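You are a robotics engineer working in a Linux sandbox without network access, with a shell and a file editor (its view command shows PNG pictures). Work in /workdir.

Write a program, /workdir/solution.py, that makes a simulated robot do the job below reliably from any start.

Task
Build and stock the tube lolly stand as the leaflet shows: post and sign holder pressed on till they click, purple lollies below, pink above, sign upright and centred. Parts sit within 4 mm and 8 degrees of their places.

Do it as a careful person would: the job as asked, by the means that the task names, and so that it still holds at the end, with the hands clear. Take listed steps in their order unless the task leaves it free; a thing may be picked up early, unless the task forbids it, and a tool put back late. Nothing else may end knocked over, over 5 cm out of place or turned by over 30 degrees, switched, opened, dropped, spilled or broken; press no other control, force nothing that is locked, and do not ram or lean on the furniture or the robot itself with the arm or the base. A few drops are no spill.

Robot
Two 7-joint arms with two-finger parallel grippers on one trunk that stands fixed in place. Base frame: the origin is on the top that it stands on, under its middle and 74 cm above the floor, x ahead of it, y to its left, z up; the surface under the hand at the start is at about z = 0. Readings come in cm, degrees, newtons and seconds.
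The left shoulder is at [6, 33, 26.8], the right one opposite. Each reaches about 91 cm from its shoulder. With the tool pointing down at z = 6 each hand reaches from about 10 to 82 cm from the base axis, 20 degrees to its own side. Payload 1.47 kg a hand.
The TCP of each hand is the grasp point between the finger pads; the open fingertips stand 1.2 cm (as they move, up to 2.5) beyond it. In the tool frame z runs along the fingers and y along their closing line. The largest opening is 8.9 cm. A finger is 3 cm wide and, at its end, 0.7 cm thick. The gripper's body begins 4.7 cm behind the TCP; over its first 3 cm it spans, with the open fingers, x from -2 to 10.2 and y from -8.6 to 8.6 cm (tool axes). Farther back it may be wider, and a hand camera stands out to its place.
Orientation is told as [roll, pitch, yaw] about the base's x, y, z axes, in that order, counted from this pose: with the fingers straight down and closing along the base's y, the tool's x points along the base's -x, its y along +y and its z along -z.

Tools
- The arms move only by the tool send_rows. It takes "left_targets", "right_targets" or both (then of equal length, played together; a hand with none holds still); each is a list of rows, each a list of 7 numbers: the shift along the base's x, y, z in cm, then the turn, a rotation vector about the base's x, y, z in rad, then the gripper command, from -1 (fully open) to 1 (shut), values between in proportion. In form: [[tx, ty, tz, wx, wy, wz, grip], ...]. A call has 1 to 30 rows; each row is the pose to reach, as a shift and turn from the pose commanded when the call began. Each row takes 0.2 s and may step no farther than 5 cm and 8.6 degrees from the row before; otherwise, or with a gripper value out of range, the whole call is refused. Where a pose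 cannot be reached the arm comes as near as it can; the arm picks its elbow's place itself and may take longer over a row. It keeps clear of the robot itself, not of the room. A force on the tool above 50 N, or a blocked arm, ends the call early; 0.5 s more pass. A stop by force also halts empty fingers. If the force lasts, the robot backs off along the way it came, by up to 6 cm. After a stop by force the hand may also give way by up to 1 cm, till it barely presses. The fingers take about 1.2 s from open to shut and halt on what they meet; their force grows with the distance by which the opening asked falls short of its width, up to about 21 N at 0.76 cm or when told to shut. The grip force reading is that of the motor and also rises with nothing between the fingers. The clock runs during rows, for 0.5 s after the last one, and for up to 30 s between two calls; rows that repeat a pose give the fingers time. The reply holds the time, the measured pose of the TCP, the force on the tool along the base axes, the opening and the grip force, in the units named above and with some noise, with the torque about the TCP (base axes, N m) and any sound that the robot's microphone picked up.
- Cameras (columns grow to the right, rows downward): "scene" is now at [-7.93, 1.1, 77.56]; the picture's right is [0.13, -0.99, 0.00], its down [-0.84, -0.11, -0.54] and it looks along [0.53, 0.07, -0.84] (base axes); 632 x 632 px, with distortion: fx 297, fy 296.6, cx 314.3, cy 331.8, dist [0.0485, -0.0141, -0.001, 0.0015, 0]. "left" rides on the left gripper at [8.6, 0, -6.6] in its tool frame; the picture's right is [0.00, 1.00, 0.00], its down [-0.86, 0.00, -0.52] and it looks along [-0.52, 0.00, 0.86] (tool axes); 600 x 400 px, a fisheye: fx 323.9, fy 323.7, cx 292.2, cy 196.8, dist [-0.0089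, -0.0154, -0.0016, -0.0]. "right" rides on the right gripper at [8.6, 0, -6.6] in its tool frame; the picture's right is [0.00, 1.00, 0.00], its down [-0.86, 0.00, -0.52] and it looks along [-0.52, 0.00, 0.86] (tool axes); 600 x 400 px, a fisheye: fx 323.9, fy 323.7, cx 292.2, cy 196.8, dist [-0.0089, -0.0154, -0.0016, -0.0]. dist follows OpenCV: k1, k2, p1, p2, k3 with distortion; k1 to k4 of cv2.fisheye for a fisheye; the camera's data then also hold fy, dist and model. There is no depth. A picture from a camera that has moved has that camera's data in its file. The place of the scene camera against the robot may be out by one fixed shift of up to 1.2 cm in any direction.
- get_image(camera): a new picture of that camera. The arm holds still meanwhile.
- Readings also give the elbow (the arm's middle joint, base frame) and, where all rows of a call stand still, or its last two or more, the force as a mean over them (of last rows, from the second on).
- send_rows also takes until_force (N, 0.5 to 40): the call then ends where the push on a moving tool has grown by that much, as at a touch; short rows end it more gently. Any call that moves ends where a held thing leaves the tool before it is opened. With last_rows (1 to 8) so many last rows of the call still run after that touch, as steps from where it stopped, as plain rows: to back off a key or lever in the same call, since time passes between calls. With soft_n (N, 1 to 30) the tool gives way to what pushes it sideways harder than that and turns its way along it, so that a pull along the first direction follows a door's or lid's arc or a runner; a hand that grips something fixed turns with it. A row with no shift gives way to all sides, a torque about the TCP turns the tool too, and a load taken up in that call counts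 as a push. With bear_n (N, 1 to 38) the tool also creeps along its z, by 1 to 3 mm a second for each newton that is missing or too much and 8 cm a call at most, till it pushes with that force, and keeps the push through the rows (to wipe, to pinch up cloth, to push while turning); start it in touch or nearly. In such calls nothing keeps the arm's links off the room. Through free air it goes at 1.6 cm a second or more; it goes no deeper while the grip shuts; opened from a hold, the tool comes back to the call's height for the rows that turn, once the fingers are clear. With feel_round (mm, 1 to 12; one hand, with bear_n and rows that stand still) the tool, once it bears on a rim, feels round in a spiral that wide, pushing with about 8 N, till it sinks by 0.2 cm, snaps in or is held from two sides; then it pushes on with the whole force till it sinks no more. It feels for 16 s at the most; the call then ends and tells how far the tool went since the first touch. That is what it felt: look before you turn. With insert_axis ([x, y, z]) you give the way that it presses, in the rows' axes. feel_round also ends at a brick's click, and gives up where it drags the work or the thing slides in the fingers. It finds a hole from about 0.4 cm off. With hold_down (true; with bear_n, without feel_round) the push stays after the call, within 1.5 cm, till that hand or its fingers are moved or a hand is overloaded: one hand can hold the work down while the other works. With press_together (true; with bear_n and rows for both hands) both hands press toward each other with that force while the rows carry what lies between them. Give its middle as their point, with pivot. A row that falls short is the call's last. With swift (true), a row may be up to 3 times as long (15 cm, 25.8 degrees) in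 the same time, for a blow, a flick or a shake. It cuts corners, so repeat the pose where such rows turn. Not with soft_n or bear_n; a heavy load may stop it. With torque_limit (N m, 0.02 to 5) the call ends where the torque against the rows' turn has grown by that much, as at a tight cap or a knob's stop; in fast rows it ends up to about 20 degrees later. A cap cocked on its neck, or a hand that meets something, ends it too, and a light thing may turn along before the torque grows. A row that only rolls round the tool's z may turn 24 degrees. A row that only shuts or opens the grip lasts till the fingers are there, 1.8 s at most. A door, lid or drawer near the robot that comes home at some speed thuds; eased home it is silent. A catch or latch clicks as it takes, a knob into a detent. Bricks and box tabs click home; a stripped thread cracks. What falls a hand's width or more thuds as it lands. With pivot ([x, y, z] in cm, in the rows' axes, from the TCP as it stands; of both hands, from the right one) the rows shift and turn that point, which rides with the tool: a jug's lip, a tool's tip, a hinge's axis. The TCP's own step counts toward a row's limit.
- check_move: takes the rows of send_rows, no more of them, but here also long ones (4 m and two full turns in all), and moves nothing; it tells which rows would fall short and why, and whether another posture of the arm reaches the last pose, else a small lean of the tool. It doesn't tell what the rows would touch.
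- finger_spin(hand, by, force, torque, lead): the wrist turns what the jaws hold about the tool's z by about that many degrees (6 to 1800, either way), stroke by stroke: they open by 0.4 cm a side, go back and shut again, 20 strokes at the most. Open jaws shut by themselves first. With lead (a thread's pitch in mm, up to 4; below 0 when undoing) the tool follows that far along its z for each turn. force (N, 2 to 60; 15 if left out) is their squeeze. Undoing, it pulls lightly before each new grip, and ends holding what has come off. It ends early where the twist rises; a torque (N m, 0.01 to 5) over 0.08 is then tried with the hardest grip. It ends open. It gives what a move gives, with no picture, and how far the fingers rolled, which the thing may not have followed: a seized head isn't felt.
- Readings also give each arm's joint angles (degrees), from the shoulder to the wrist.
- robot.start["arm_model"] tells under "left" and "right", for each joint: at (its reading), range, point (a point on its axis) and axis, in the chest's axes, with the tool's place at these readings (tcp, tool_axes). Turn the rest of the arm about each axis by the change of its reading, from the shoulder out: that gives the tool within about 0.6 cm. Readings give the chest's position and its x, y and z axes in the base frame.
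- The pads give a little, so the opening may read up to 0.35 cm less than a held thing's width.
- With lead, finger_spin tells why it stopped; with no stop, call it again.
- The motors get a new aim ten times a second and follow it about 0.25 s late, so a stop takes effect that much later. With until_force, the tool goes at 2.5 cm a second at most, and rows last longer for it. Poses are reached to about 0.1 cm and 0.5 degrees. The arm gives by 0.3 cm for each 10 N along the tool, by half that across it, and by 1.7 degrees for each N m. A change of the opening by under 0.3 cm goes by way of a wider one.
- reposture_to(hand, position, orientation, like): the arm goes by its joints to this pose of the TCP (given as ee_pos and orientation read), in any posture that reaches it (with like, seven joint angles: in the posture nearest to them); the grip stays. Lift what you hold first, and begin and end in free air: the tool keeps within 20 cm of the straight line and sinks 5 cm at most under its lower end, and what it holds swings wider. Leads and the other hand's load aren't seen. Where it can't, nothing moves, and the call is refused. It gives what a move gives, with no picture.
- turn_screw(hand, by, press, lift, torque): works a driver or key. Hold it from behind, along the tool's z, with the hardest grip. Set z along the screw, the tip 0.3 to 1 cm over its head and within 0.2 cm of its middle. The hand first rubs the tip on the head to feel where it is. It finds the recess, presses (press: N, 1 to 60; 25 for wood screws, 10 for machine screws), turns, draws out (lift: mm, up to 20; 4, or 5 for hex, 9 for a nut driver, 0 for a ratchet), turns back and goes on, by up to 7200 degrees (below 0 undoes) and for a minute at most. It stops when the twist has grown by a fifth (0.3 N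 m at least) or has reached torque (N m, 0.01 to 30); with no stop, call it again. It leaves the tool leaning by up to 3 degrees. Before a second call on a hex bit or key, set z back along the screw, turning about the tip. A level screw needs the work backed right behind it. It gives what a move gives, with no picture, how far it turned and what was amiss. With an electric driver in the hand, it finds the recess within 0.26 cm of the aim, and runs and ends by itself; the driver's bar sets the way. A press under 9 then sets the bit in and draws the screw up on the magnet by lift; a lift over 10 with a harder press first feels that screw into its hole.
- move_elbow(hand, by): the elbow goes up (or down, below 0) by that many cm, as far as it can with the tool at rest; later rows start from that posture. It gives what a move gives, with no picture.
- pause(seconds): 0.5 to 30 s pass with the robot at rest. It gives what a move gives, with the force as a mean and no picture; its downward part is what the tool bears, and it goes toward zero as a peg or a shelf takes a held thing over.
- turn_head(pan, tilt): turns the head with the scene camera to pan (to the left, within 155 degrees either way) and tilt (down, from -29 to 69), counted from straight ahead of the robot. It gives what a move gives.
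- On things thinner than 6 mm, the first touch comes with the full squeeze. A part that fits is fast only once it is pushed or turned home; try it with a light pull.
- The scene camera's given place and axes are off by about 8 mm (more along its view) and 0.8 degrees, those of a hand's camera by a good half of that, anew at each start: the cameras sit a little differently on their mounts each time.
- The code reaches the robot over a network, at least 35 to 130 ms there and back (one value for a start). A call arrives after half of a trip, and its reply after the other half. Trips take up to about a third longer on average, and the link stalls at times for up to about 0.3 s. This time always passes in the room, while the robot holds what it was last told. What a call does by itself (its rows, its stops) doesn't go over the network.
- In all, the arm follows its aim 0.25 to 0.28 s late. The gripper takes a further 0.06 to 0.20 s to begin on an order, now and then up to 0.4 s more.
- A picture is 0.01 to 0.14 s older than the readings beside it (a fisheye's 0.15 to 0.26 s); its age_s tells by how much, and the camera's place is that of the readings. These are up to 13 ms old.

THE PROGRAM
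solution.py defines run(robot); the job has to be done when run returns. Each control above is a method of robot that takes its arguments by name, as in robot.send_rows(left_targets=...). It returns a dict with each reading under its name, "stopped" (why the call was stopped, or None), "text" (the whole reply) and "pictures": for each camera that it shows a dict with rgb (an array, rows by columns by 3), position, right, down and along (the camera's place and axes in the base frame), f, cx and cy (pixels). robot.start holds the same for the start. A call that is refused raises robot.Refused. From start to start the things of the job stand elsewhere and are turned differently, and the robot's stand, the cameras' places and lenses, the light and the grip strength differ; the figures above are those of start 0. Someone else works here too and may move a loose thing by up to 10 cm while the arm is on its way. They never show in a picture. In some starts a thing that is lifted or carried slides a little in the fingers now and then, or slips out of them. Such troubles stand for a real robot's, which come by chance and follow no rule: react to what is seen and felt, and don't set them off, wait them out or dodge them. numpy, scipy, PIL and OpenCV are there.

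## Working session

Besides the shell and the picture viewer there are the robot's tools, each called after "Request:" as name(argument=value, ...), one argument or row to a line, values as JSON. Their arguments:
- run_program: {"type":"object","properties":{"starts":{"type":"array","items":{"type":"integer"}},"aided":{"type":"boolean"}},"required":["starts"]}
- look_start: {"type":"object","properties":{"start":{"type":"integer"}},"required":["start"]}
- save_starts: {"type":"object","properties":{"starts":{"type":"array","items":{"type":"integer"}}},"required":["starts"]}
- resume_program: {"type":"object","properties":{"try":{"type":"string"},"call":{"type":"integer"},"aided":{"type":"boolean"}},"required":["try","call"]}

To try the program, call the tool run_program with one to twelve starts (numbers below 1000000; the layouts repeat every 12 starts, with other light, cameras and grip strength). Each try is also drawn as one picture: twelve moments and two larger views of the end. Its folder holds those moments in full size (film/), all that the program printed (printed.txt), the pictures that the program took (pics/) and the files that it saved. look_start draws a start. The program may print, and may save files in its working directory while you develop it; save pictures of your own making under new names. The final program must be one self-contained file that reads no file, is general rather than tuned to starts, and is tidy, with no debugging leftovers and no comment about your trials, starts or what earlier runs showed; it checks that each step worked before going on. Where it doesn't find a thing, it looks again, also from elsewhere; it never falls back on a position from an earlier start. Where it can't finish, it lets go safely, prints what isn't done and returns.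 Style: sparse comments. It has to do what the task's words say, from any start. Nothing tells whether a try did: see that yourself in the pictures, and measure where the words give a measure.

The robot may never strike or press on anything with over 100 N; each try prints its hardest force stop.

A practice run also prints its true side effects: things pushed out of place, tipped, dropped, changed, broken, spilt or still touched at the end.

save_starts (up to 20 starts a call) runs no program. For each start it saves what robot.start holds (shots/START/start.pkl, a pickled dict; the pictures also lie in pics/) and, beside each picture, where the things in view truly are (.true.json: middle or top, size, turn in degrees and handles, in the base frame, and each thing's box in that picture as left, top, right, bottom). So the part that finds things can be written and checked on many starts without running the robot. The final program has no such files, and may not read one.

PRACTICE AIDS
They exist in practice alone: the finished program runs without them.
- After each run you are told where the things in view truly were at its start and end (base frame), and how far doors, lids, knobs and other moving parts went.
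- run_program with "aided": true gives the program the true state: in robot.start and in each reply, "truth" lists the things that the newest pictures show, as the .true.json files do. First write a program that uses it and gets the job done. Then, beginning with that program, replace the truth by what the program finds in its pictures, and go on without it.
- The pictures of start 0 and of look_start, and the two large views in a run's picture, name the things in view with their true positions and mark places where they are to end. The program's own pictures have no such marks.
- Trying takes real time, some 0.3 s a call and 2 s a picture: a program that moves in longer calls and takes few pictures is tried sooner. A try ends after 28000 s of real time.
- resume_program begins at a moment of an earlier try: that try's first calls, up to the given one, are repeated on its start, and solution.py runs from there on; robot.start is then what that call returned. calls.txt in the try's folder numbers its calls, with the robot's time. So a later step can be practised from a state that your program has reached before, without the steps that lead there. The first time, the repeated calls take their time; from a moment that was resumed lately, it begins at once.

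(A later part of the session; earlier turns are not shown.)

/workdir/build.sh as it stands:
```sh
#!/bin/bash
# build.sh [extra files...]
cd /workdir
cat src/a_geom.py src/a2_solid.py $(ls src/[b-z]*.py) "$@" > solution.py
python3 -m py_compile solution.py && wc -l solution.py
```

```bash
cd /workdir && mkdir -p keep/src_wedge && cp src/*.py keep/src_wedge/ && diff -u keep/src_1800/e_arm.py src/e_arm.py; diff -u keep/src_1800/f_plan.py src/f_plan.py; diff -u keep/src_1800/g_job.py src/g_job.py
```

```text
--- keep/src_1800/e_arm.py	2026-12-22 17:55:04.913237426 +0000
+++ src/e_arm.py	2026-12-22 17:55:04.942189749 +0000
@@ -81,7 +81,7 @@
         self.link, self.hand, self.table = link, hand, table
         self.chain, self.camera = Chain(link.state, hand), Camera()
         self.other, self.grip, self.held, self.hold, self.tucked = None, -1.0, None, None, False
-        self.shunned, self.trail, self.leeway = [], [], 0.25
+        self.shunned, self.trail, self.leeway, self.offering = [], [], 0.25, False
         self.rest = frame((41, self.chain.shoulder[1], 40), tool_axes(180))
         table.columns.append(cylinder(5, 0, 31, None, *self.chain.shoulder[:2]))
         table.flanges += [cylinder(radius, 0, top, None, *self.chain.shoulder[:2]) for radius, top in ((6.95, 10), (6.2, 16))]
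@@ -125,6 +125,8 @@
 
     def aside(self):
         """The posture that leaves the other arm most room and keeps off the walls."""
+        if self.offering:
+            return self.joints
         free = all(self.wall_gaps(q).min() > 1.5 for q in np.linspace(self.ERECT, self.TUCKED, 3))
         return self.TUCKED if free else self.chain.solve(self.rest)[0][0]
 
@@ -211,9 +213,20 @@
         self.rows([np.zeros(6)])
         self.rows([np.zeros(6)] * 2)
 
+    def ease_over(self, aim):
+        """Grip a thing that is as wide as the jaws open: the pads slip over its edges only where they are well centred."""
+        for aside in (0, 0.06, -0.06, 0.13, -0.13):
+            self.open_to(self.WIDEST)
+            self.reach(aim @ frame((0, aside, -0.8)), 0.5, 0.03, until_force=4)
+            self.rows([np.zeros(6)] * 14, bear_n=15)
+            self.reach(aim @ frame((0, aside, -0.8)), 0.3)
+            self.shut()
+            if self.width > self.WIDEST - 0.3:
+                return
+
     def take(self, part, hold):
         self.held, self.hold, self.held_width = part, hold, self.width
-        part.pose, part.seat = self.tool @ hold, None
+        part.pose, part.seat, part.lost = self.tool @ hold, None, False
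 
     def hop(self, q):
         """By the joints, in stretches short enough to stay near the straight line."""
@@ -290,7 +303,7 @@
             yield [np.r_[q[:6], a[6]], np.r_[q[:6], b[6]]]
 
     def try_travel(self, goal, within=0.3, room=0.0):
-        if self.tool_gap(goal, self.hand_balls())[0] < room:
+        if self.offering or self.tool_gap(goal, self.hand_balls())[0] < room:
             return False
         try:
             if self.tucked and not self.swing(self.ERECT):
@@ -340,7 +353,7 @@
         q, balls = self.other.chain.solve([goal, backed(goal, 7), shifted(goal, 7 * UP)])[0], self.other.hand_balls()
         at_rest, aside = (self.other.link_gap(q, balls, at).min() for at in (self.chain.solve(self.rest)[0][0], self.aside()))
         needed = at_rest < min(2.0, aside - 0.3)
-        if not (needed and self.tucked):
+        if not (needed and self.tucked or self.offering):
             self.park()
             if needed:
                 self.tuck()
--- keep/src_1800/f_plan.py	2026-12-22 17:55:04.913277666 +0000
+++ src/f_plan.py	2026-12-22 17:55:04.934670168 +0000
@@ -24,7 +24,7 @@
         axes = jaws @ tool_axes(0, pitch)
         self.arm, self.kind, self.cost = arm, kind, cost
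         self.pose = frame(height * UP + axes[:, 2] * (depth - fingertip(self.width)) + aside * jaws[:, 0], axes)
-        self.opening = min(self.width + (0.6 if kind == "tier" else slack), Arm.WIDEST)
+        self.opening = min(self.width + (0.6 if kind == "tier" else slack), max(Arm.WIDEST, self.width + 0.3))
 
     def is_flush(self):
         """Whether the pads shut on the gripped spot, and not on something wider beside it."""
@@ -36,6 +36,9 @@
     """A lying part is gripped aslant so that it can be stood up, or else from above."""
     kind = part.kind
     lying = kind in LYING_GRIPS and lean_of(part.pose) > 30
+    if kind == "sign" and abs(part.pose[2, 1]) > 0.8:
+        for jaws, aside in itertools.product((ENDWISE, ENDWISE @ turn("z", 180)), (3, 2, 1, 0, -1.5, -3)):
+            yield Grasp(arm, kind, (4.5, 0, 9.0, jaws), 0, 0, 15 - aside, aside)
     for rank, grip in enumerate(GRIPS[kind] + (LYING_GRIPS[kind] if lying else [])):
         if not lying:
             for pitch in (0, -15, 15, -30, 30, -45, 45, -60, 60):
--- keep/src_1800/g_job.py	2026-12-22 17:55:04.913315116 +0000
+++ src/g_job.py	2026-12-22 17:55:22.756046344 +0000
@@ -12,6 +12,10 @@
 SNAP_ON = ("post", "holder")
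 HOME_DEPTH = {"post": 1.8, "sign": 1.4}
 
+# Where one hand can hold the sign out, aslant, with its top edge towards the other.
+MEETINGS = {hand: [upright(x, y, 30, yaw + swing) @ frame(rotation=turn("x", 45))
+                   for x in (24, 32) for y in (0, -10, 10) for swing in (0, -25, 25)] for hand, yaw in (("left", 0), ("right", 180))}
+
 # Views that cover the table: the spot looked at, and the camera's yaw, pitch and distance.
 OUTLOOKS = {
     "left": [((24, 38, 0), 180, 5, 46), ((14, 46, 0), -140, 8, 44), ((40, 42, 0), -90, 12, 46), ((46, 16, 5), 20, 0, 46),
@@ -256,21 +260,40 @@
             arm = grasp.arm
         if arm.held.kind == kind and self.place(arm, seats):
             return True
-        if not self.place(arm, self.spare_seats(arm.held)):
+        if not self.place(arm, self.spare_seats(arm.held)) and not (arm.held.kind == kind == "sign" and self.hand_over(arm, seats)):
             raise Setback(f"the {arm.held.kind} part could not be put down")
         return False
 
     def plan(self, parts, seats):
         """The best grasp that gets one of the parts into a seat, or else to where it can be taken anew."""
-        arms, best = [a for a in self.arms if not a.held], None
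+        arms, best = [a for a in self.arms if not a.held and not a.offering], None
         for direct in (True, False):
             for part in parts:
                 if goals := [s.pose for s in (seats if direct else self.spare_seats(part))]:
                     best = plan_grasp(arms, part, goals, self.nearby(part.kind), best.total if best else np.inf) or best
             if best and best.arm.failures_near(best.source @ best.pose) < 2:
                 break
+        if not best and parts and parts[0].kind == "sign" and len(arms) == 2:
+            return min((g for a in arms for g in better_grasps([a], parts[0], MEETINGS[a.hand])), key=lambda g: g.total, default=None)
         return best
 
+    def hand_over(self, giver, seats):
+        """Hold the sign out for the other hand, which takes it as its seat needs."""
+        sign, hold = giver.held, giver.hold
+        offers = [best_turn(giver, "sign", [place], inverse(hold), giver.width, giver.width, []) for place in MEETINGS[giver.hand]]
+        for cost, pose in sorted(offers, key=lambda offer: offer[0])[:8]:
+            giver.other.park()
+            if np.isfinite(cost) and giver.travel(pose @ inverse(hold)):
+                giver.held, giver.offering = None, True
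+                try:
+                    if (grasp := self.plan([sign], seats)) and self.pick(grasp):
+                        return True
+                finally:
+                    if giver.offering:
+                        giver.offering = False
+                        giver.take(sign, hold)
+        return False
+
     def shove(self, part):
         """Push a lying part out of a tight place. False if there is no way to."""
         if not (plan := plan_shove([a for a in self.arms if not a.held], part)):
@@ -376,7 +399,10 @@
     def seize(grasp, aim):
         arm, part = grasp.arm, grasp.part
         arm.reach(backed(aim, 4), within=0.2)
-        if not arm.glide(aim, 0.5, until_force=4):
+        if grasp.width > Arm.WIDEST:
+            arm.ease_over(aim)
+            part.pose = arm.tool @ inverse(grasp.pose)
+        elif not arm.glide(aim, 0.5, until_force=4):
             arm.reach(aim, 0.5, 0.2, until_force=4)
         elif gap(arm.tool, aim)[0] < 0.5:
             arm.glide(backed(arm.tool, 0.15))
@@ -387,6 +413,10 @@
             raise Setback(f"the fingers shut to {arm.width:.1f} cm on the {part.kind} part")
         planned, seen = inverse(grasp.pose), inverse(arm.tool) @ part.pose
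         arm.take(part, shifted(planned, (seen - planned)[:3, 3] * (1, 0, 1)))
+        if arm.other.offering:
+            arm.other.offering = False
+            arm.other.open_to(Arm.WIDEST)
+            arm.other.reach(backed(arm.other.tool, 7), 0.4, 0.5)
         if arm.glide(shifted(arm.tool, 3.5 * UP), 0.5, until_force=10):
             raise Setback(f"the {part.kind} part did not come free")
 
```

```bash
cd /workdir && cat keep/src_1800/g_job.py
```

```text
# ---------------------------------------------------------------- the job

# The leaflet's steps: the part, what it goes on, its places there, and how deep it enters.
STEPS = [("purple", "foot", [(*cup, 1.8) for cup in FOOT_CUPS], 1.4),
         ("post", "foot", [(0, 0, 2.0)], 1.8),
         ("tier", "foot", [(0, 0, 12.6)], 4.05),
         ("holder", "foot", [(0, 0, 15.06)], 1.6),
         ("pink", "tier", [(*cup, 0.4) for cup in TIER_CUPS], 1.4),
         ("sign", "foot", [(0, 0, 21.35)], 1.5)]
SNAP_ON = ("post", "holder")
HOME_DEPTH = {"post": 1.8, "sign": 1.4}

# Views that cover the table: the spot looked at, and the camera's yaw, pitch and distance.
OUTLOOKS = {
    "left": [((24, 38, 0), 180, 5, 46), ((14, 46, 0), -140, 8, 44), ((40, 42, 0), -90, 12, 46), ((46, 16, 5), 20, 0, 46),
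             ((38, 8, 0), -90, 5, 48), ((14, 15, 0), -130, 5, 46), ((22, 8, 0), 180, 5, 46)],
    "right": [((22, -32, 0), 180, 5, 46), ((40, -38, 0), -90, 0, 46), ((46, -12, 5), -20, 0, 46), ((36, -8, 0), 90, 5, 48),
              ((14, -16, 0), 165, -8, 50), ((22, -4, 0), 180, 5, 46)]}


class Seat:
    """A place for a part on another part, its base, or else on the table."""

    def __init__(self, table, kind, base, place, entry):
        self.table, self.kind, self.base, self.place, self.entry = table, kind, base, place, entry

    @property
    def pose(self):
        return self.table.one(self.base).pose @ self.place if self.base else self.place

    def holds(self, pose):
        return np.linalg.norm(apply(self.pose, 4 * UP) - apply(pose, 4 * UP)) < 0.33 and lean_of(pose) < 6


class Job:
    PATIENCE = 14  # failed tries at one part

    def __init__(self, robot):
        self.link, self.table, self.homes, self.missing = Link(robot), Table(), {}, {}
        self.calibrated, self.centred, self.misses = False, False, 0
        self.arms = [Arm(self.link, hand, self.table) for hand in HANDS]
        self.arms[0].other, self.arms[1].other = self.arms[::-1]
        self.seats = [Seat(self.table, kind, base, frame(place), entry) for kind, base, places, entry in STEPS for place in places]

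    def empty_seats(self):
        return [s for s in self.seats if all(p.seat is not s for p in self.table.parts)]

    def work(self):
        """Look, build, and look again, after a setback as at the end."""
        fewest = len(self.seats)
        for _ in range(24):
            try:
                self.take_stock(self.survey())
                if self.missing and self.misses < 3:
                    raise Setback(f"the {' and the '.join(self.missing)} could not be found")
                if self.centred and not self.empty_seats():
                    return
                while self.misses < self.PATIENCE and (seats := self.empty_seats()):
                    self.centred = False
                    if not self.fill([s for s in seats if s.kind == seats[0].kind]):
                        self.misses += 1
                    elif len(seats) <= fewest:
                        self.misses, fewest = 0, len(seats) - 1
                if not self.empty_seats():
                    self.centre_sign()
            except (Setback, ValueError, cv2.error) as why:  # a fit without usable edges is a setback too
                print(f"Setback: {why}.")
                self.misses += 1
            if self.misses >= self.PATIENCE:
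                return

    # ------------------------------------------------------------ looking

    def survey(self):
        """Pictures by each empty hand: the whole table, the next seat and where things went astray. From other sides after a miss."""
        swing, views = (0, 0, 30, -30, 55, -55)[self.misses % 6], []
        astray = [p for p in self.table.parts if p.lost] + sum(self.missing.values(), [])
        spots = [((*p.middle[:2], 3), side) for p in astray[:2] for side in (-45, 45)]
        spots += [(apply(s.pose, middle_of(s.kind)), 0) for s in self.empty_seats()[:1] if self.calibrated and self.table.all(s.base)]
        for arm in sorted(self.arms, key=lambda a: a.tool[2, 3]):
            arm.park()
        for arm in [a for a in self.arms if not a.held] or self.arms:
            for spot, yaw, pitch, distance in OUTLOOKS[arm.hand]:
                if any(arm.try_travel(viewpoint(spot, y, pitch, distance), 1.0) for y in (yaw + swing, yaw)):
                    views.append(arm.look())
                    views[-1].learn_table()
            inward = -90 if arm.hand == "left" else 90
            for spot, side in spots:
                wishes = [(abs(off) / 30 + abs(pitch + 25) / 20 + far / 10, inward + side + swing + off, pitch, 28 + far)
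                          for off in range(-90, 91, 15) for pitch in (0, -15, -25) for far in (0, 6, 14)]
                if take_viewpoint(arm, np.array(spot), wishes, [p for p in self.table.parts if gap(p.pose, frame(spot))[0] < 8]):
                    views.append(arm.look())
            arm.park()
        if not self.calibrated:
            self.table.bounds[:2] = [table_edge(views, side) or bound for side, bound in zip((-1, 1), self.table.bounds)]
        return views

    def searches(self, views):
        """One on the table, and one on the tier once that is up."""
        tiers = [tier.pose[:3, 3] for tier in self.table.all("tier") if tier.seat]
        return [Search(views, (-10, self.table.bounds[0]), (70, self.table.bounds[1])),
                *(Search(views, at[:2] - 11, at[:2] + 11, at[2] + 0.4) for at in tiers)]

    def take_stock(self, views):
        """Confirm each part in its seat or where it was, and search for the rest."""
        table = self.table
        if not self.calibrated:
            self.calibrate_roughly(views)
        searches = self.searches(views)
        for kind, count in STOCK.items():
            old = [p for p in table.all(kind) if all(p is not arm.held for arm in self.arms)]
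            table.parts = [p for p in table.parts if p not in old]
            for part in self.confirmed(searches[0], kind, old):
                if len(table.all(kind)) < count and all(differ(kind, part.pose, p.pose, 1.5, 180) for p in table.all(kind)):
                    table.parts.append(part)
            places = searches if kind in GRIPS else searches[:1]
            while len(table.all(kind)) < count and (fits := [fit for s in places if (fit := s.find(kind, table.solids()))]):
                table.parts.append(Part(kind, max(fits, key=lambda f: f.merit).pose))
            gone = [p for p in old if all(differ(kind, p.pose, q.pose, 1.5, 180) for q in table.all(kind))]
            gone += self.missing.pop(kind, [])
            if len(table.all(kind)) < count:
                self.missing[kind] = gone
            if kind == "foot" and old and table.all(kind):
                table.move(old[0], table.one(kind).pose)
            if kind in ("sign", "block"):
                self.note_homes()
        if not self.calibrated:
            self.calibrate_closely(views)

    def note_homes(self):
        """A loose post or sign that stands in its block or rest can be put back there. Elsewhere the post stands lower or higher."""
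        table = self.table
        for part in [p for p in table.parts if p.kind in HOME_DEPTH and not p.seat and lean_of(p.pose) < 1 and p.pose[2, 3] < 1]:
            if part.kind == "sign":
                table.parts = [p for p in table.parts if p.kind != "rest"] + [Part("rest", shifted(part.pose, -0.6 * UP))]
            elif table.all("block"):
                part.pose = shifted(part.pose, (floor_under(np.r_[part.pose[:2, 3], 1.7], table.solids([part])) - part.pose[2, 3]) * UP)
            if 0.5 < part.pose[2, 3] < 1:
                self.homes[part.kind] = Seat(table, part.kind, None, part.pose, HOME_DEPTH[part.kind])

    def confirmed(self, search, kind, old):
        """The parts of a kind that the views show in seats, or where they last were."""
        others, waiting = self.table.solids(), {s.kind for s in self.empty_seats() if s.kind != kind}
        for index, seat in enumerate(self.seats):
            was = next((p for p in old if p.seat is seat), None)
            due = all(earlier.kind not in waiting for earlier in self.seats[:index])
            if seat.kind == kind and self.table.all(seat.base) and (was or due):
                pose = was.pose if was else seat.pose
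                views = search.views_of(kind, pose)
                fit = views and fit_seated(views, kind, pose, others)
                if was and (kind in (*SNAP_ON, "tier") or not fit or fit.count < 25):
                    yield was
                elif was and fit.support > 0.15 and (kind == "sign" or seat.holds(news(fit, views, was, others))):
                    yield was
                elif fit and fit.support > 0.3:
                    yield Part(kind, fit.pose, seat if kind not in SNAP_ON and seat.holds(fit.pose) else None)
        for part in old:
            if not part.seat and not part.lost:
                views = search.views_of(kind, part.pose)
                fit = views and refit(views, kind, part.pose, others)
                if fit and fit.support > 0.3:
                    yield Part(kind, news(fit, views, part, others))
                elif not fit or fit.count < 25:
                    yield part

    def calibrate_roughly(self, views):
        """The round plates of the foot and the tier tell how the cameras sit on their mounts."""
        search, plates = self.searches(views)[0], []
        for kind in ("foot", "tier"):
            share = search.share("teal", [s for plate in plates for s in plate.solids()])
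            plates += [Part(kind + " plate", pose) for _, pose in search.guesses(kind, share, rests(kind, False), 1)]
        if len(plates) < 2:
            raise Setback("the foot and the tier were not both seen")
        calibrate(views, plates, (14, 8, 4))
        self.table.parts = [p for p in self.table.parts if p.kind != "unseen"]

    def calibrate_closely(self, views):
        foot, views = self.table.one("foot"), list(views)
        for arm in self.arms:
            for yaw in (0, 90, 180, 270):
                wishes = [(abs(swing) / 30 + abs(pitch - 5) / 20 + far / 5, yaw + swing, pitch, 22 + far)
                          for swing in (-30, -15, 0, 15, 30) for pitch in (-10, 5, 20) for far in (0, 5)]
                if take_viewpoint(arm, foot.pose[:3, 3] + 2 * UP, wishes, [foot]):
                    views.append(arm.look())
            arm.park()
        plates = [foot, *self.table.all("tier")]
        calibrate(views, plates, (6, 3, 2), self.table.solids(plates))
        self.calibrated = True

    def sight_stand(self, views):
        """Refit the foot and the tier on it. A stand that is not where it was is a setback."""
        astray = []
        for base in self.table.all("foot") + [tier for tier in self.table.all("tier") if tier.seat]:
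            others = self.table.solids([base])
            fit = fit_part(views, base.kind, base.pose, (0.25, 0.25, 0, 0, 0, 2), (8, 4, 2), others)
            if fit.support > 0.25:
                self.table.move(base, news(fit, views, base, others))
            astray.append(fit.support <= 0.25 and fit.count > 25)
        if all(astray):
            raise Setback("the stand is not where it was")

    def sight_hold(self, arm, views):
        """Refit how a part sits in the fingers, where it may have slid or swung. False if it does not show there."""
        part, others = arm.held, self.table.solids([arm.held])
        pads, kind, doubt = arm.tool @ frame((0, 0, fingertip(arm.width) - 1.2)), part.kind, (0.2, 0.03, 0.3, 0.3, 4, 0.3)
        if kind in LOLLIES and lean_of(part.pose) < 30:
            pads, kind, doubt = frame(pads[:3, 3], part.pose[:3, :3]), "held " + kind, (0.08, 0.03, 0.3, 0.3, 1.2, 0.3)

        def fit_from(slide, swing, aside=0):
            pose = pads @ frame((aside, 0, 0), turn("y", swing)) @ inverse(pads) @ part.pose @ frame((0, 0, -slide))
            fit = fit_part(views, kind, pose, doubt, (8, 4, 2), others, pads)
            fit.merit = fit.support - 0.07 * bool(slide or swing or aside)
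            return fit

        fits = [fit_from(*start) for start in ((0, 0), (0.5, 0), (1.1, 0), (0, -7), (0, 7))]
        if max(f.merit for f in fits) < 0.32:
            fits += [fit_from(*start) for start in itertools.product((-0.7, 0, 0.8, 1.7), (-15, 0, 15), (-1.6, -0.8, 0, 0.8, 1.6))]
        fit = max(fits, key=lambda f: f.merit)
        if fit.merit > 0.2:
            part.pose, arm.hold = fit.pose, inverse(arm.tool) @ fit.pose
        return fit.merit > 0.2 or fits[0].count < 25

    def call_witness(self, arm, seat):
        """The other hand comes to watch from the side, if it can, and best with the base as the background."""
        spot = seat.pose[:3, 3] + (seat.entry + 0.7) * UP
        facing = np.degrees(np.arctan2(arm.tool[1, 1], arm.tool[0, 1]))
        inward = unit(seat.pose[:2, :2] @ -seat.place[:2, 3]) * (seat.kind in LOLLIES)
        wishes = [(abs(wrap(yaw - facing, 180)) / 30 + abs(pitch + 15) / 30 + far / 10 - inward @ turn("z", yaw)[:2, 0],
                   yaw, pitch, 22 + far) for yaw in range(0, 360, 15) for pitch in (0, -15, -25) for far in (0, 6, 12)]
        return take_viewpoint(arm.other, spot, wishes, [arm.held])

    # ------------------------------------------------------------ handling

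    def fill(self, seats):
        """Bring one part to one of these seats. False if it only came a step nearer."""
        kind = seats[0].kind
        for arm in self.arms:
            arm.leeway = 0.25 if self.misses < 3 else 0.02
        arm = min((a for a in self.arms if a.held), key=lambda a: a.held.kind != kind, default=None)
        if not arm:
            loose = [p for p in self.table.all(kind) if not p.seat]
            if kind in SNAP_ON and any(self.press_on(part, seats[0]) for part in loose):
                return True
            for last_resort in (False, True):
                grasp = self.plan(loose, seats)
                if any(self.shove(part) for part in ([grasp.part] * (self.misses % 5 == 4) if grasp else loose)):
                    return False
                if grasp or last_resort or not self.lift_obstacle(loose):
                    break
            if not grasp:
                raise Setback(f"no way was found to grasp the {kind} part" if loose else f"no {kind} part was found")
            if not self.pick(grasp):
                return False
            arm = grasp.arm
        if arm.held.kind == kind and self.place(arm, seats):
            return True
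        if not self.place(arm, self.spare_seats(arm.held)):
            raise Setback(f"the {arm.held.kind} part could not be put down")
        return False

    def plan(self, parts, seats):
        """The best grasp that gets one of the parts into a seat, or else to where it can be taken anew."""
        arms, best = [a for a in self.arms if not a.held], None
        for direct in (True, False):
            for part in parts:
                if goals := [s.pose for s in (seats if direct else self.spare_seats(part))]:
< truncated lines 269-277 >
...  return False
        _, arm, start, shift = plan
        arm.other.make_way(start)
        arm.shunned.append(start)
        arm.open_to(0)
        if arm.travel(backed(start, 7)):
            arm.reach(backed(start, 4), within=0.2)
            if not arm.glide(start, 0.5, until_force=3):
                arm.glide(shifted(start, shift), 0.5, until_force=4)
                part.pose = shifted(part.pose, unit(shift) * max(gap(arm.tool, start)[0] - 0.6, 0))
                arm.glide(shifted(arm.tool, -0.5 * unit(shift)))
            arm.reach(backed(arm.tool, 7), 1.5, 0.5)
        return True

    def lift_obstacle(self, parts):
        """One hand lifts a neighbour that leaves the other no room to grasp or push."""
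        topmost = "pink" if any(tier.seat for tier in self.table.all("tier")) else "purple"
        free = [p for p in self.table.parts if p.kind in GRIPS and not p.lost and (not p.seat or p.kind == topmost)]
        pairs = [(np.linalg.norm(part.middle - other.middle), part, other) for part in parts for other in free if other is not part]
        for apart, part, obstacle in sorted(pairs, key=lambda p: p[0])[:4]:
            obstacle.lost = True
            costs = [grasp.total if (grasp := plan_grasp([arm.other], part, [part.pose]))
                     else 40 if apart < 10 and plan_shove([arm.other], part) else np.inf for arm in self.arms]
            obstacle.lost = False
            lifts = [(lift.total + cost, lift) for arm, cost in zip(self.arms, costs)
                     if np.isfinite(cost) and (lift := plan_grasp([arm], obstacle, [obstacle.pose]))]
            if lifts:
                lift = min(lifts, key=lambda option: option[0])[1]
                lifted = self.pick(lift)
                lift.arm.park()
                return lifted
        return False

    def nearby(self, kind):
        """What comes between the fingers as a part goes on."""
        return self.table.all("post") if kind == "tier" else []

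    def spare_seats(self, part):
        """Where a part can be put down to be taken anew: where it came from, or standing or lying in the clear."""
        kind, others = part.kind, self.table.solids([part, *(a.held for a in self.arms)])
        seats, outline = [self.homes[kind]] if kind in self.homes else [], outline_points(kind)
        attitudes = [] if kind in HOME_DEPTH else [turn("z", yaw) for yaw in ((0,) if kind in LOLLIES else (0, 90))]
        if kind in LYING_GRIPS and lean_of(part.pose) > 30:
            level = turn("y", 90) @ axes_along(part.pose[:3, 2], -UP).T @ part.pose[:3, :3]
            attitudes += [turn("z", yaw) @ level for yaw in range(0, 360, 60)]
        spots = np.mgrid[20:48:2, -40:44:2, 1:2].reshape(3, -1).T.astype(float)
        merit = np.minimum(distance_to(others, spots), 10) - np.linalg.norm(spots - (32, 0, 1), axis=1) / 15
        for _ in range(6):
            spot = spots[merit.argmax()]
            merit[np.linalg.norm(spots - spot, axis=1) < 10] = -np.inf
            for rotation in attitudes:
                points = outline @ rotation.T
                pose = frame((*(spot - points.mean(0))[:2], -points[:, 2].min()), rotation)
                if distance_to(others, apply(pose, outline)).min() > 2:
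                    seats.append(Seat(self.table, kind, None, pose, 0.0))
        goals = [s.pose for s in self.empty_seats() if s.kind == kind and self.table.all(s.base)]
        return [s for s in seats if goals and any(better_grasps(self.arms, Part(kind, s.pose), goals, self.nearby(kind), 7))] or seats

    def pick(self, grasp):
        """False if the grasp has to be planned anew, as there is no way to it or a closer look tells against it."""
        arm, part = grasp.arm, grasp.part
        aim = grasp.source @ grasp.pose
        arm.other.make_way(aim)
        arm.shunned.append(aim)  # till it has worked
        arm.open_to(grasp.opening)
        views = []
        for side in (-1, 1) if part.kind in ("sign", *SNAP_ON) or lean_of(part.pose) > 1 else ():
            if any(arm.try_travel(aim @ frame((0, side * y, -z)), 1.0, room=1.0) for y, z in ((6, 9), (6, 14), (3, 9))):
                views.append(arm.look())
        if not arm.travel(backed(aim, 7)):
            return False
        views.append(arm.look())
        others = self.table.solids([part])
        if part.kind == "post":
            fit = best_spin(views, part.kind, grasp.source, others)
        else:
            near, far = (refit(views, part.kind, grasp.source, others, 0.5, reaches) for reaches in ((5, 3, 2), (16, 8, 4, 2)))
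            fit = far if far.support > 1.1 * near.support else near
        if fit.support < 0.25 or fit.each[-1] < 0.2 and part.kind != "sign":
            part.lost = True
            raise Setback(f"the {part.kind} part is not where it was")
        part.pose, aim = fit.pose, fit.pose @ grasp.pose
        if np.isinf(pose_costs(arm, [aim], grasp.width, grasp.opening, [part])[0]) and differ(part.kind, fit.pose, grasp.source, 0.3, 4):
            arm.shunned.pop()
            return False
        short = arm.shortfall(aim)
        if short > (0.8 if part.kind in LOLLIES and lean_of(part.pose) < 30 else 0.3):
            return False
        aim = backed(aim, 1.2 * short)
        try:
            self.seize(grasp, aim)
        except Setback:
            arm.open_to(grasp.opening)
            arm.glide(backed(aim, 7))
            raise
        arm.shunned.pop()
        return True

    @staticmethod
    def seize(grasp, aim):
        arm, part = grasp.arm, grasp.part
        arm.reach(backed(aim, 4), within=0.2)
        if not arm.glide(aim, 0.5, until_force=4):
            arm.reach(aim, 0.5, 0.2, until_force=4)
        elif gap(arm.tool, aim)[0] < 0.5:
            arm.glide(backed(arm.tool, 0.15))
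        else:
            raise Setback(f"the fingers met something on their way to the {part.kind} part")
        arm.shut()
        if abs(arm.width - grasp.width) > 0.4 or arm.width < 0.05:
            raise Setback(f"the fingers shut to {arm.width:.1f} cm on the {part.kind} part")
        planned, seen = inverse(grasp.pose), inverse(arm.tool) @ part.pose
        arm.take(part, shifted(planned, (seen - planned)[:3, 3] * (1, 0, 1)))
        if arm.glide(shifted(arm.tool, 3.5 * UP), 0.5, until_force=10):
            raise Setback(f"the {part.kind} part did not come free")

    def place(self, arm, seats):
        """Put the held part into the seat that suits the hold best. False if none suits or it does not go in."""
        part, snaps = arm.held, self.link.snaps

        def aim(height):
            return shifted(seat.pose @ likeness @ inverse(arm.hold), height * UP)

        near = self.nearby(part.kind)
        for _ in range(4):
            choices = [(*best_turn(arm, part.kind, [s.pose], inverse(arm.hold), arm.width, arm.width + 0.8, near), s) for s in seats]
            cost, pose, seat = min(choices, key=lambda c: c[0], default=(np.inf, None, None))
            if np.isinf(cost):
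                return False
            likeness = inverse(seat.pose) @ pose
            headroom = arm.tool_gap(aim(seat.entry + 2.0), arm.hand_balls(), near)[0] > 0.2
            arm.shunned.append(aim(0))  # till the way there has proved free
            if arm.travel(aim(seat.entry + (2.0 if headroom else 0.7))):
                arm.shunned.pop()
                break
        else:
            return False
        watchers = [arm] + [arm.other] * (not arm.other.held and self.call_witness(arm, seat))
        for _ in range(5):
            self.line_up(arm, seat, watchers, aim)
            if self.push_home(arm, seat, watchers):
                break
            arm.glide(shifted(arm.tool, (seat.pose[2, 3] + seat.entry + 1.0 - part.pose[2, 3]) * UP), 0.5)
        else:
            return False
        arm.open_to(arm.width + (0.6 if part.kind == "tier" else 0.9))
        part.pose, part.seat = seat.pose @ likeness, seat if seat in self.seats else None
        arm.reach(backed(arm.tool, 6), 1.5, 0.5)
        if part.seat and part.kind in SNAP_ON:
            if self.link.snaps == snaps:
                part.seat = None
                if not self.press_on(part, seat):
                    raise Setback(f"the {part.kind} did not click")
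        elif part.seat:
            views, others = [a.look() for a in watchers], self.table.solids([part])
            fit = fit_seated(views, part.kind, part.pose, others)
            pose = news(fit, views, part, others)
            if fit.support < 0.2 and fit.count > 25 or part.kind in LOLLIES and not seat.holds(pose):
                part.seat = None
                raise Setback(f"the {part.kind} part does not show in its place")
            if part.kind == "tier":
                part.pose = pose
        return True

    def centre_sign(self):
        """The sign is loose in its slot: measure it from all sides, and pinch it upright and to the middle if it is off."""
        sign, holder = self.table.one("sign"), self.table.one("holder")
        sign.pose = sign.seat.pose
        middle, facing = apply(sign.pose, 4.5 * UP), yaw_of(sign.pose) + 90
        for _ in range(3):
            views = []
            for arm in sorted(self.arms, key=lambda a: gap(a.tool, sign.pose)[0]):
                for side in (-40, 40):
                    wishes = [(abs(swing) / 15 + abs(pitch + 15) / 30 + far / 10, facing + back + side + swing, pitch, 24 + far)
                              for back in (0, 180) for swing in (-15, 0, 15) for pitch in (0, -15, -25) for far in (0, 6)]
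                    if take_viewpoint(arm, middle, wishes, [sign]):
                        views.append(arm.look())
                arm.park()
            fit = views and fit_part(views, "sign", sign.pose, (0.3, 0.15, 0.1, 3, 1, 2), (8, 4, 2), self.table.solids([sign]))
            if not fit or fit.support < 0.25:
                raise Setback("the sign could not be measured")
            slot = fit_part(views, "holder", holder.pose, (0.15, 0.15, 0.1, 0, 0, 0), (4, 2), self.table.solids([holder])).pose
            off = apply(inverse(shifted(sign.pose, (slot - holder.pose)[:3, 3])) @ fit.pose, 4.5 * UP)[:2]
            if np.linalg.norm(off * (1, 0.8)) < 0.16 or not (grasp := plan_grasp(self.arms, sign, [sign.pose])):
                break
            arm, grip = grasp.arm, grasp.source @ grasp.pose
            arm.open_to(grasp.opening)
            if not arm.travel(backed(grip, 7)):
                break
            arm.reach(shifted(grip, off[0] * sign.pose[:3, 0]), 0.5, 0.1, until_force=4)
            arm.shut()
            arm.reach(grip, 0.1, 0.1, until_force=4)
            arm.open_to(grasp.opening)
            arm.reach(backed(grip, 6), 1.5, 0.5)
        self.centred = True

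    def line_up(self, arm, seat, watchers, aim):
        """Bring the held part just above its seat, till a look no longer changes the aim much."""
        for _ in range(3):
            place, hold = aim(0) @ arm.hold, arm.hold
            views = [a.look() for a in watchers]
            if seat.base:
                self.sight_stand(views)
            self.sight_hold(arm, views)
            goal = aim(seat.entry + 0.5)
            for _ in range(3):
                miss = (goal @ arm.hold - arm.held.pose)[:3, 3]
                if np.linalg.norm(miss * (1, 1, 0.5)) > 0.13 or gap(arm.tool, goal)[1] > 1:
                    if stopped := arm.glide(goal, 0.6, **({"until_force": 4} if miss[2] < -0.5 else {})):
                        raise Setback(f"the {arm.held.kind} part met something: {stopped}")
            if gap(place, aim(0) @ arm.hold)[0] < 0.35 and gap(hold, arm.hold)[0] < 0.35:
                return

    def push_home(self, arm, seat, watchers):
        """Feel for the opening and, once the part has entered, press it home."""
        part, snaps = arm.held, self.link.snaps
        snap_on = part.kind in SNAP_ON and seat in self.seats

        def height():
            return part.pose[2, 3] - seat.pose[2, 3]

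        def sink(rows):
            before = height()
            arm.bear(4, rows)
            if 0.15 < height() < before - 0.1:
                sink(8)

        if not seat.entry:
            arm.bear(2, 12)
            return height() < 0.8
        sink(5 + int(6 * seat.entry))
        if height() > (seat.entry - 0.5 if snap_on else 0.45):
            arm.bear(8 if snap_on else 4, 3, feel_round=5)
            sink(8)
        if not snap_on:
            return height() < 0.6
        for force in (15, 22):
            if height() < seat.entry - 0.1 and (self.link.snaps == snaps or force == 15):
                arm.bear(force, 10)
        if self.link.snaps > snaps:
            return True
        seen = height() < 0.8 and self.sight_hold(arm, [a.look() for a in watchers])
        return seen and height() < 0.8 and np.linalg.norm((part.pose - seat.pose)[:2, 3]) < 0.4

    def press_on(self, part, seat):
        """Press with shut fingers on a part that stands loose in its seat. It is home if it clicks or is that low already."""
        off = (part.pose - seat.pose)[:3, 3]
        if np.linalg.norm(off[:2]) > 0.5 or abs(off[2]) > seat.entry or lean_of(part.pose) > 8:
            return False
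        top = outline_points(part.kind)[:, 2].max() + fingertip(0)
        over, places = frame((top + 1.5) * UP, tool_axes(0)), [part.pose, part.pose @ upright(0, 0, 0, 90)]
        options = [(*best_turn(a, part.kind, places, over, 0, 2, [part]), a) for a in self.arms if not a.held]
        cost, pose, arm = min(options, key=lambda option: option[0])
        arm.open_to(2)
        if np.isinf(cost) or not arm.travel(shifted(pose @ over, 3 * UP)):
            return False
        snaps = self.link.snaps
        arm.shut()
        arm.glide(shifted(pose @ over, -2.5 * UP), 0.5, until_force=4)
        if abs(arm.tool[2, 3] - top - seat.pose[2, 3] - seat.entry / 2) < seat.entry / 2 + 0.4:
            arm.bear(25, 12)
            if self.link.snaps > snaps or abs(arm.tool[2, 3] - top - seat.pose[2, 3]) < 0.3:
                part.pose, part.seat = seat.pose, seat
        arm.reach(shifted(pose @ over, 3 * UP), within=0.5)
        return bool(part.seat)

    def finish(self):
        """Leave nothing in the fingers and the hands clear, and tell what is not done."""
        for arm in self.arms:
            try:
                if arm.held and not self.place(arm, self.spare_seats(arm.held)):
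                    arm.glide(shifted(arm.tool, -arm.tool[2, 3] * UP), 0.5, until_force=3)
                    arm.open_to(arm.width + 1.0)
                arm.park()
            except Setback as why:
                print(f"Could not clear the {arm.hand} hand, as {why}.")
        left = [seat.kind for seat in self.empty_seats()] + ["centring the sign"] * (not self.centred)
        print("Not done: " + ", ".join(left) if left else "The stand is built and stocked.")


def run(robot):
    job = Job(robot)
    job.work()
    job.finish()
```

```bash
cd /workdir && cp keep/src_1800/*.py src/ && ./build.sh && cp solution.py keep/v3_candidate.py && grep -n "truth\|open(\|pickle\|imwrite\|dev" solution.py | head
```

```text
2012 solution.py
```

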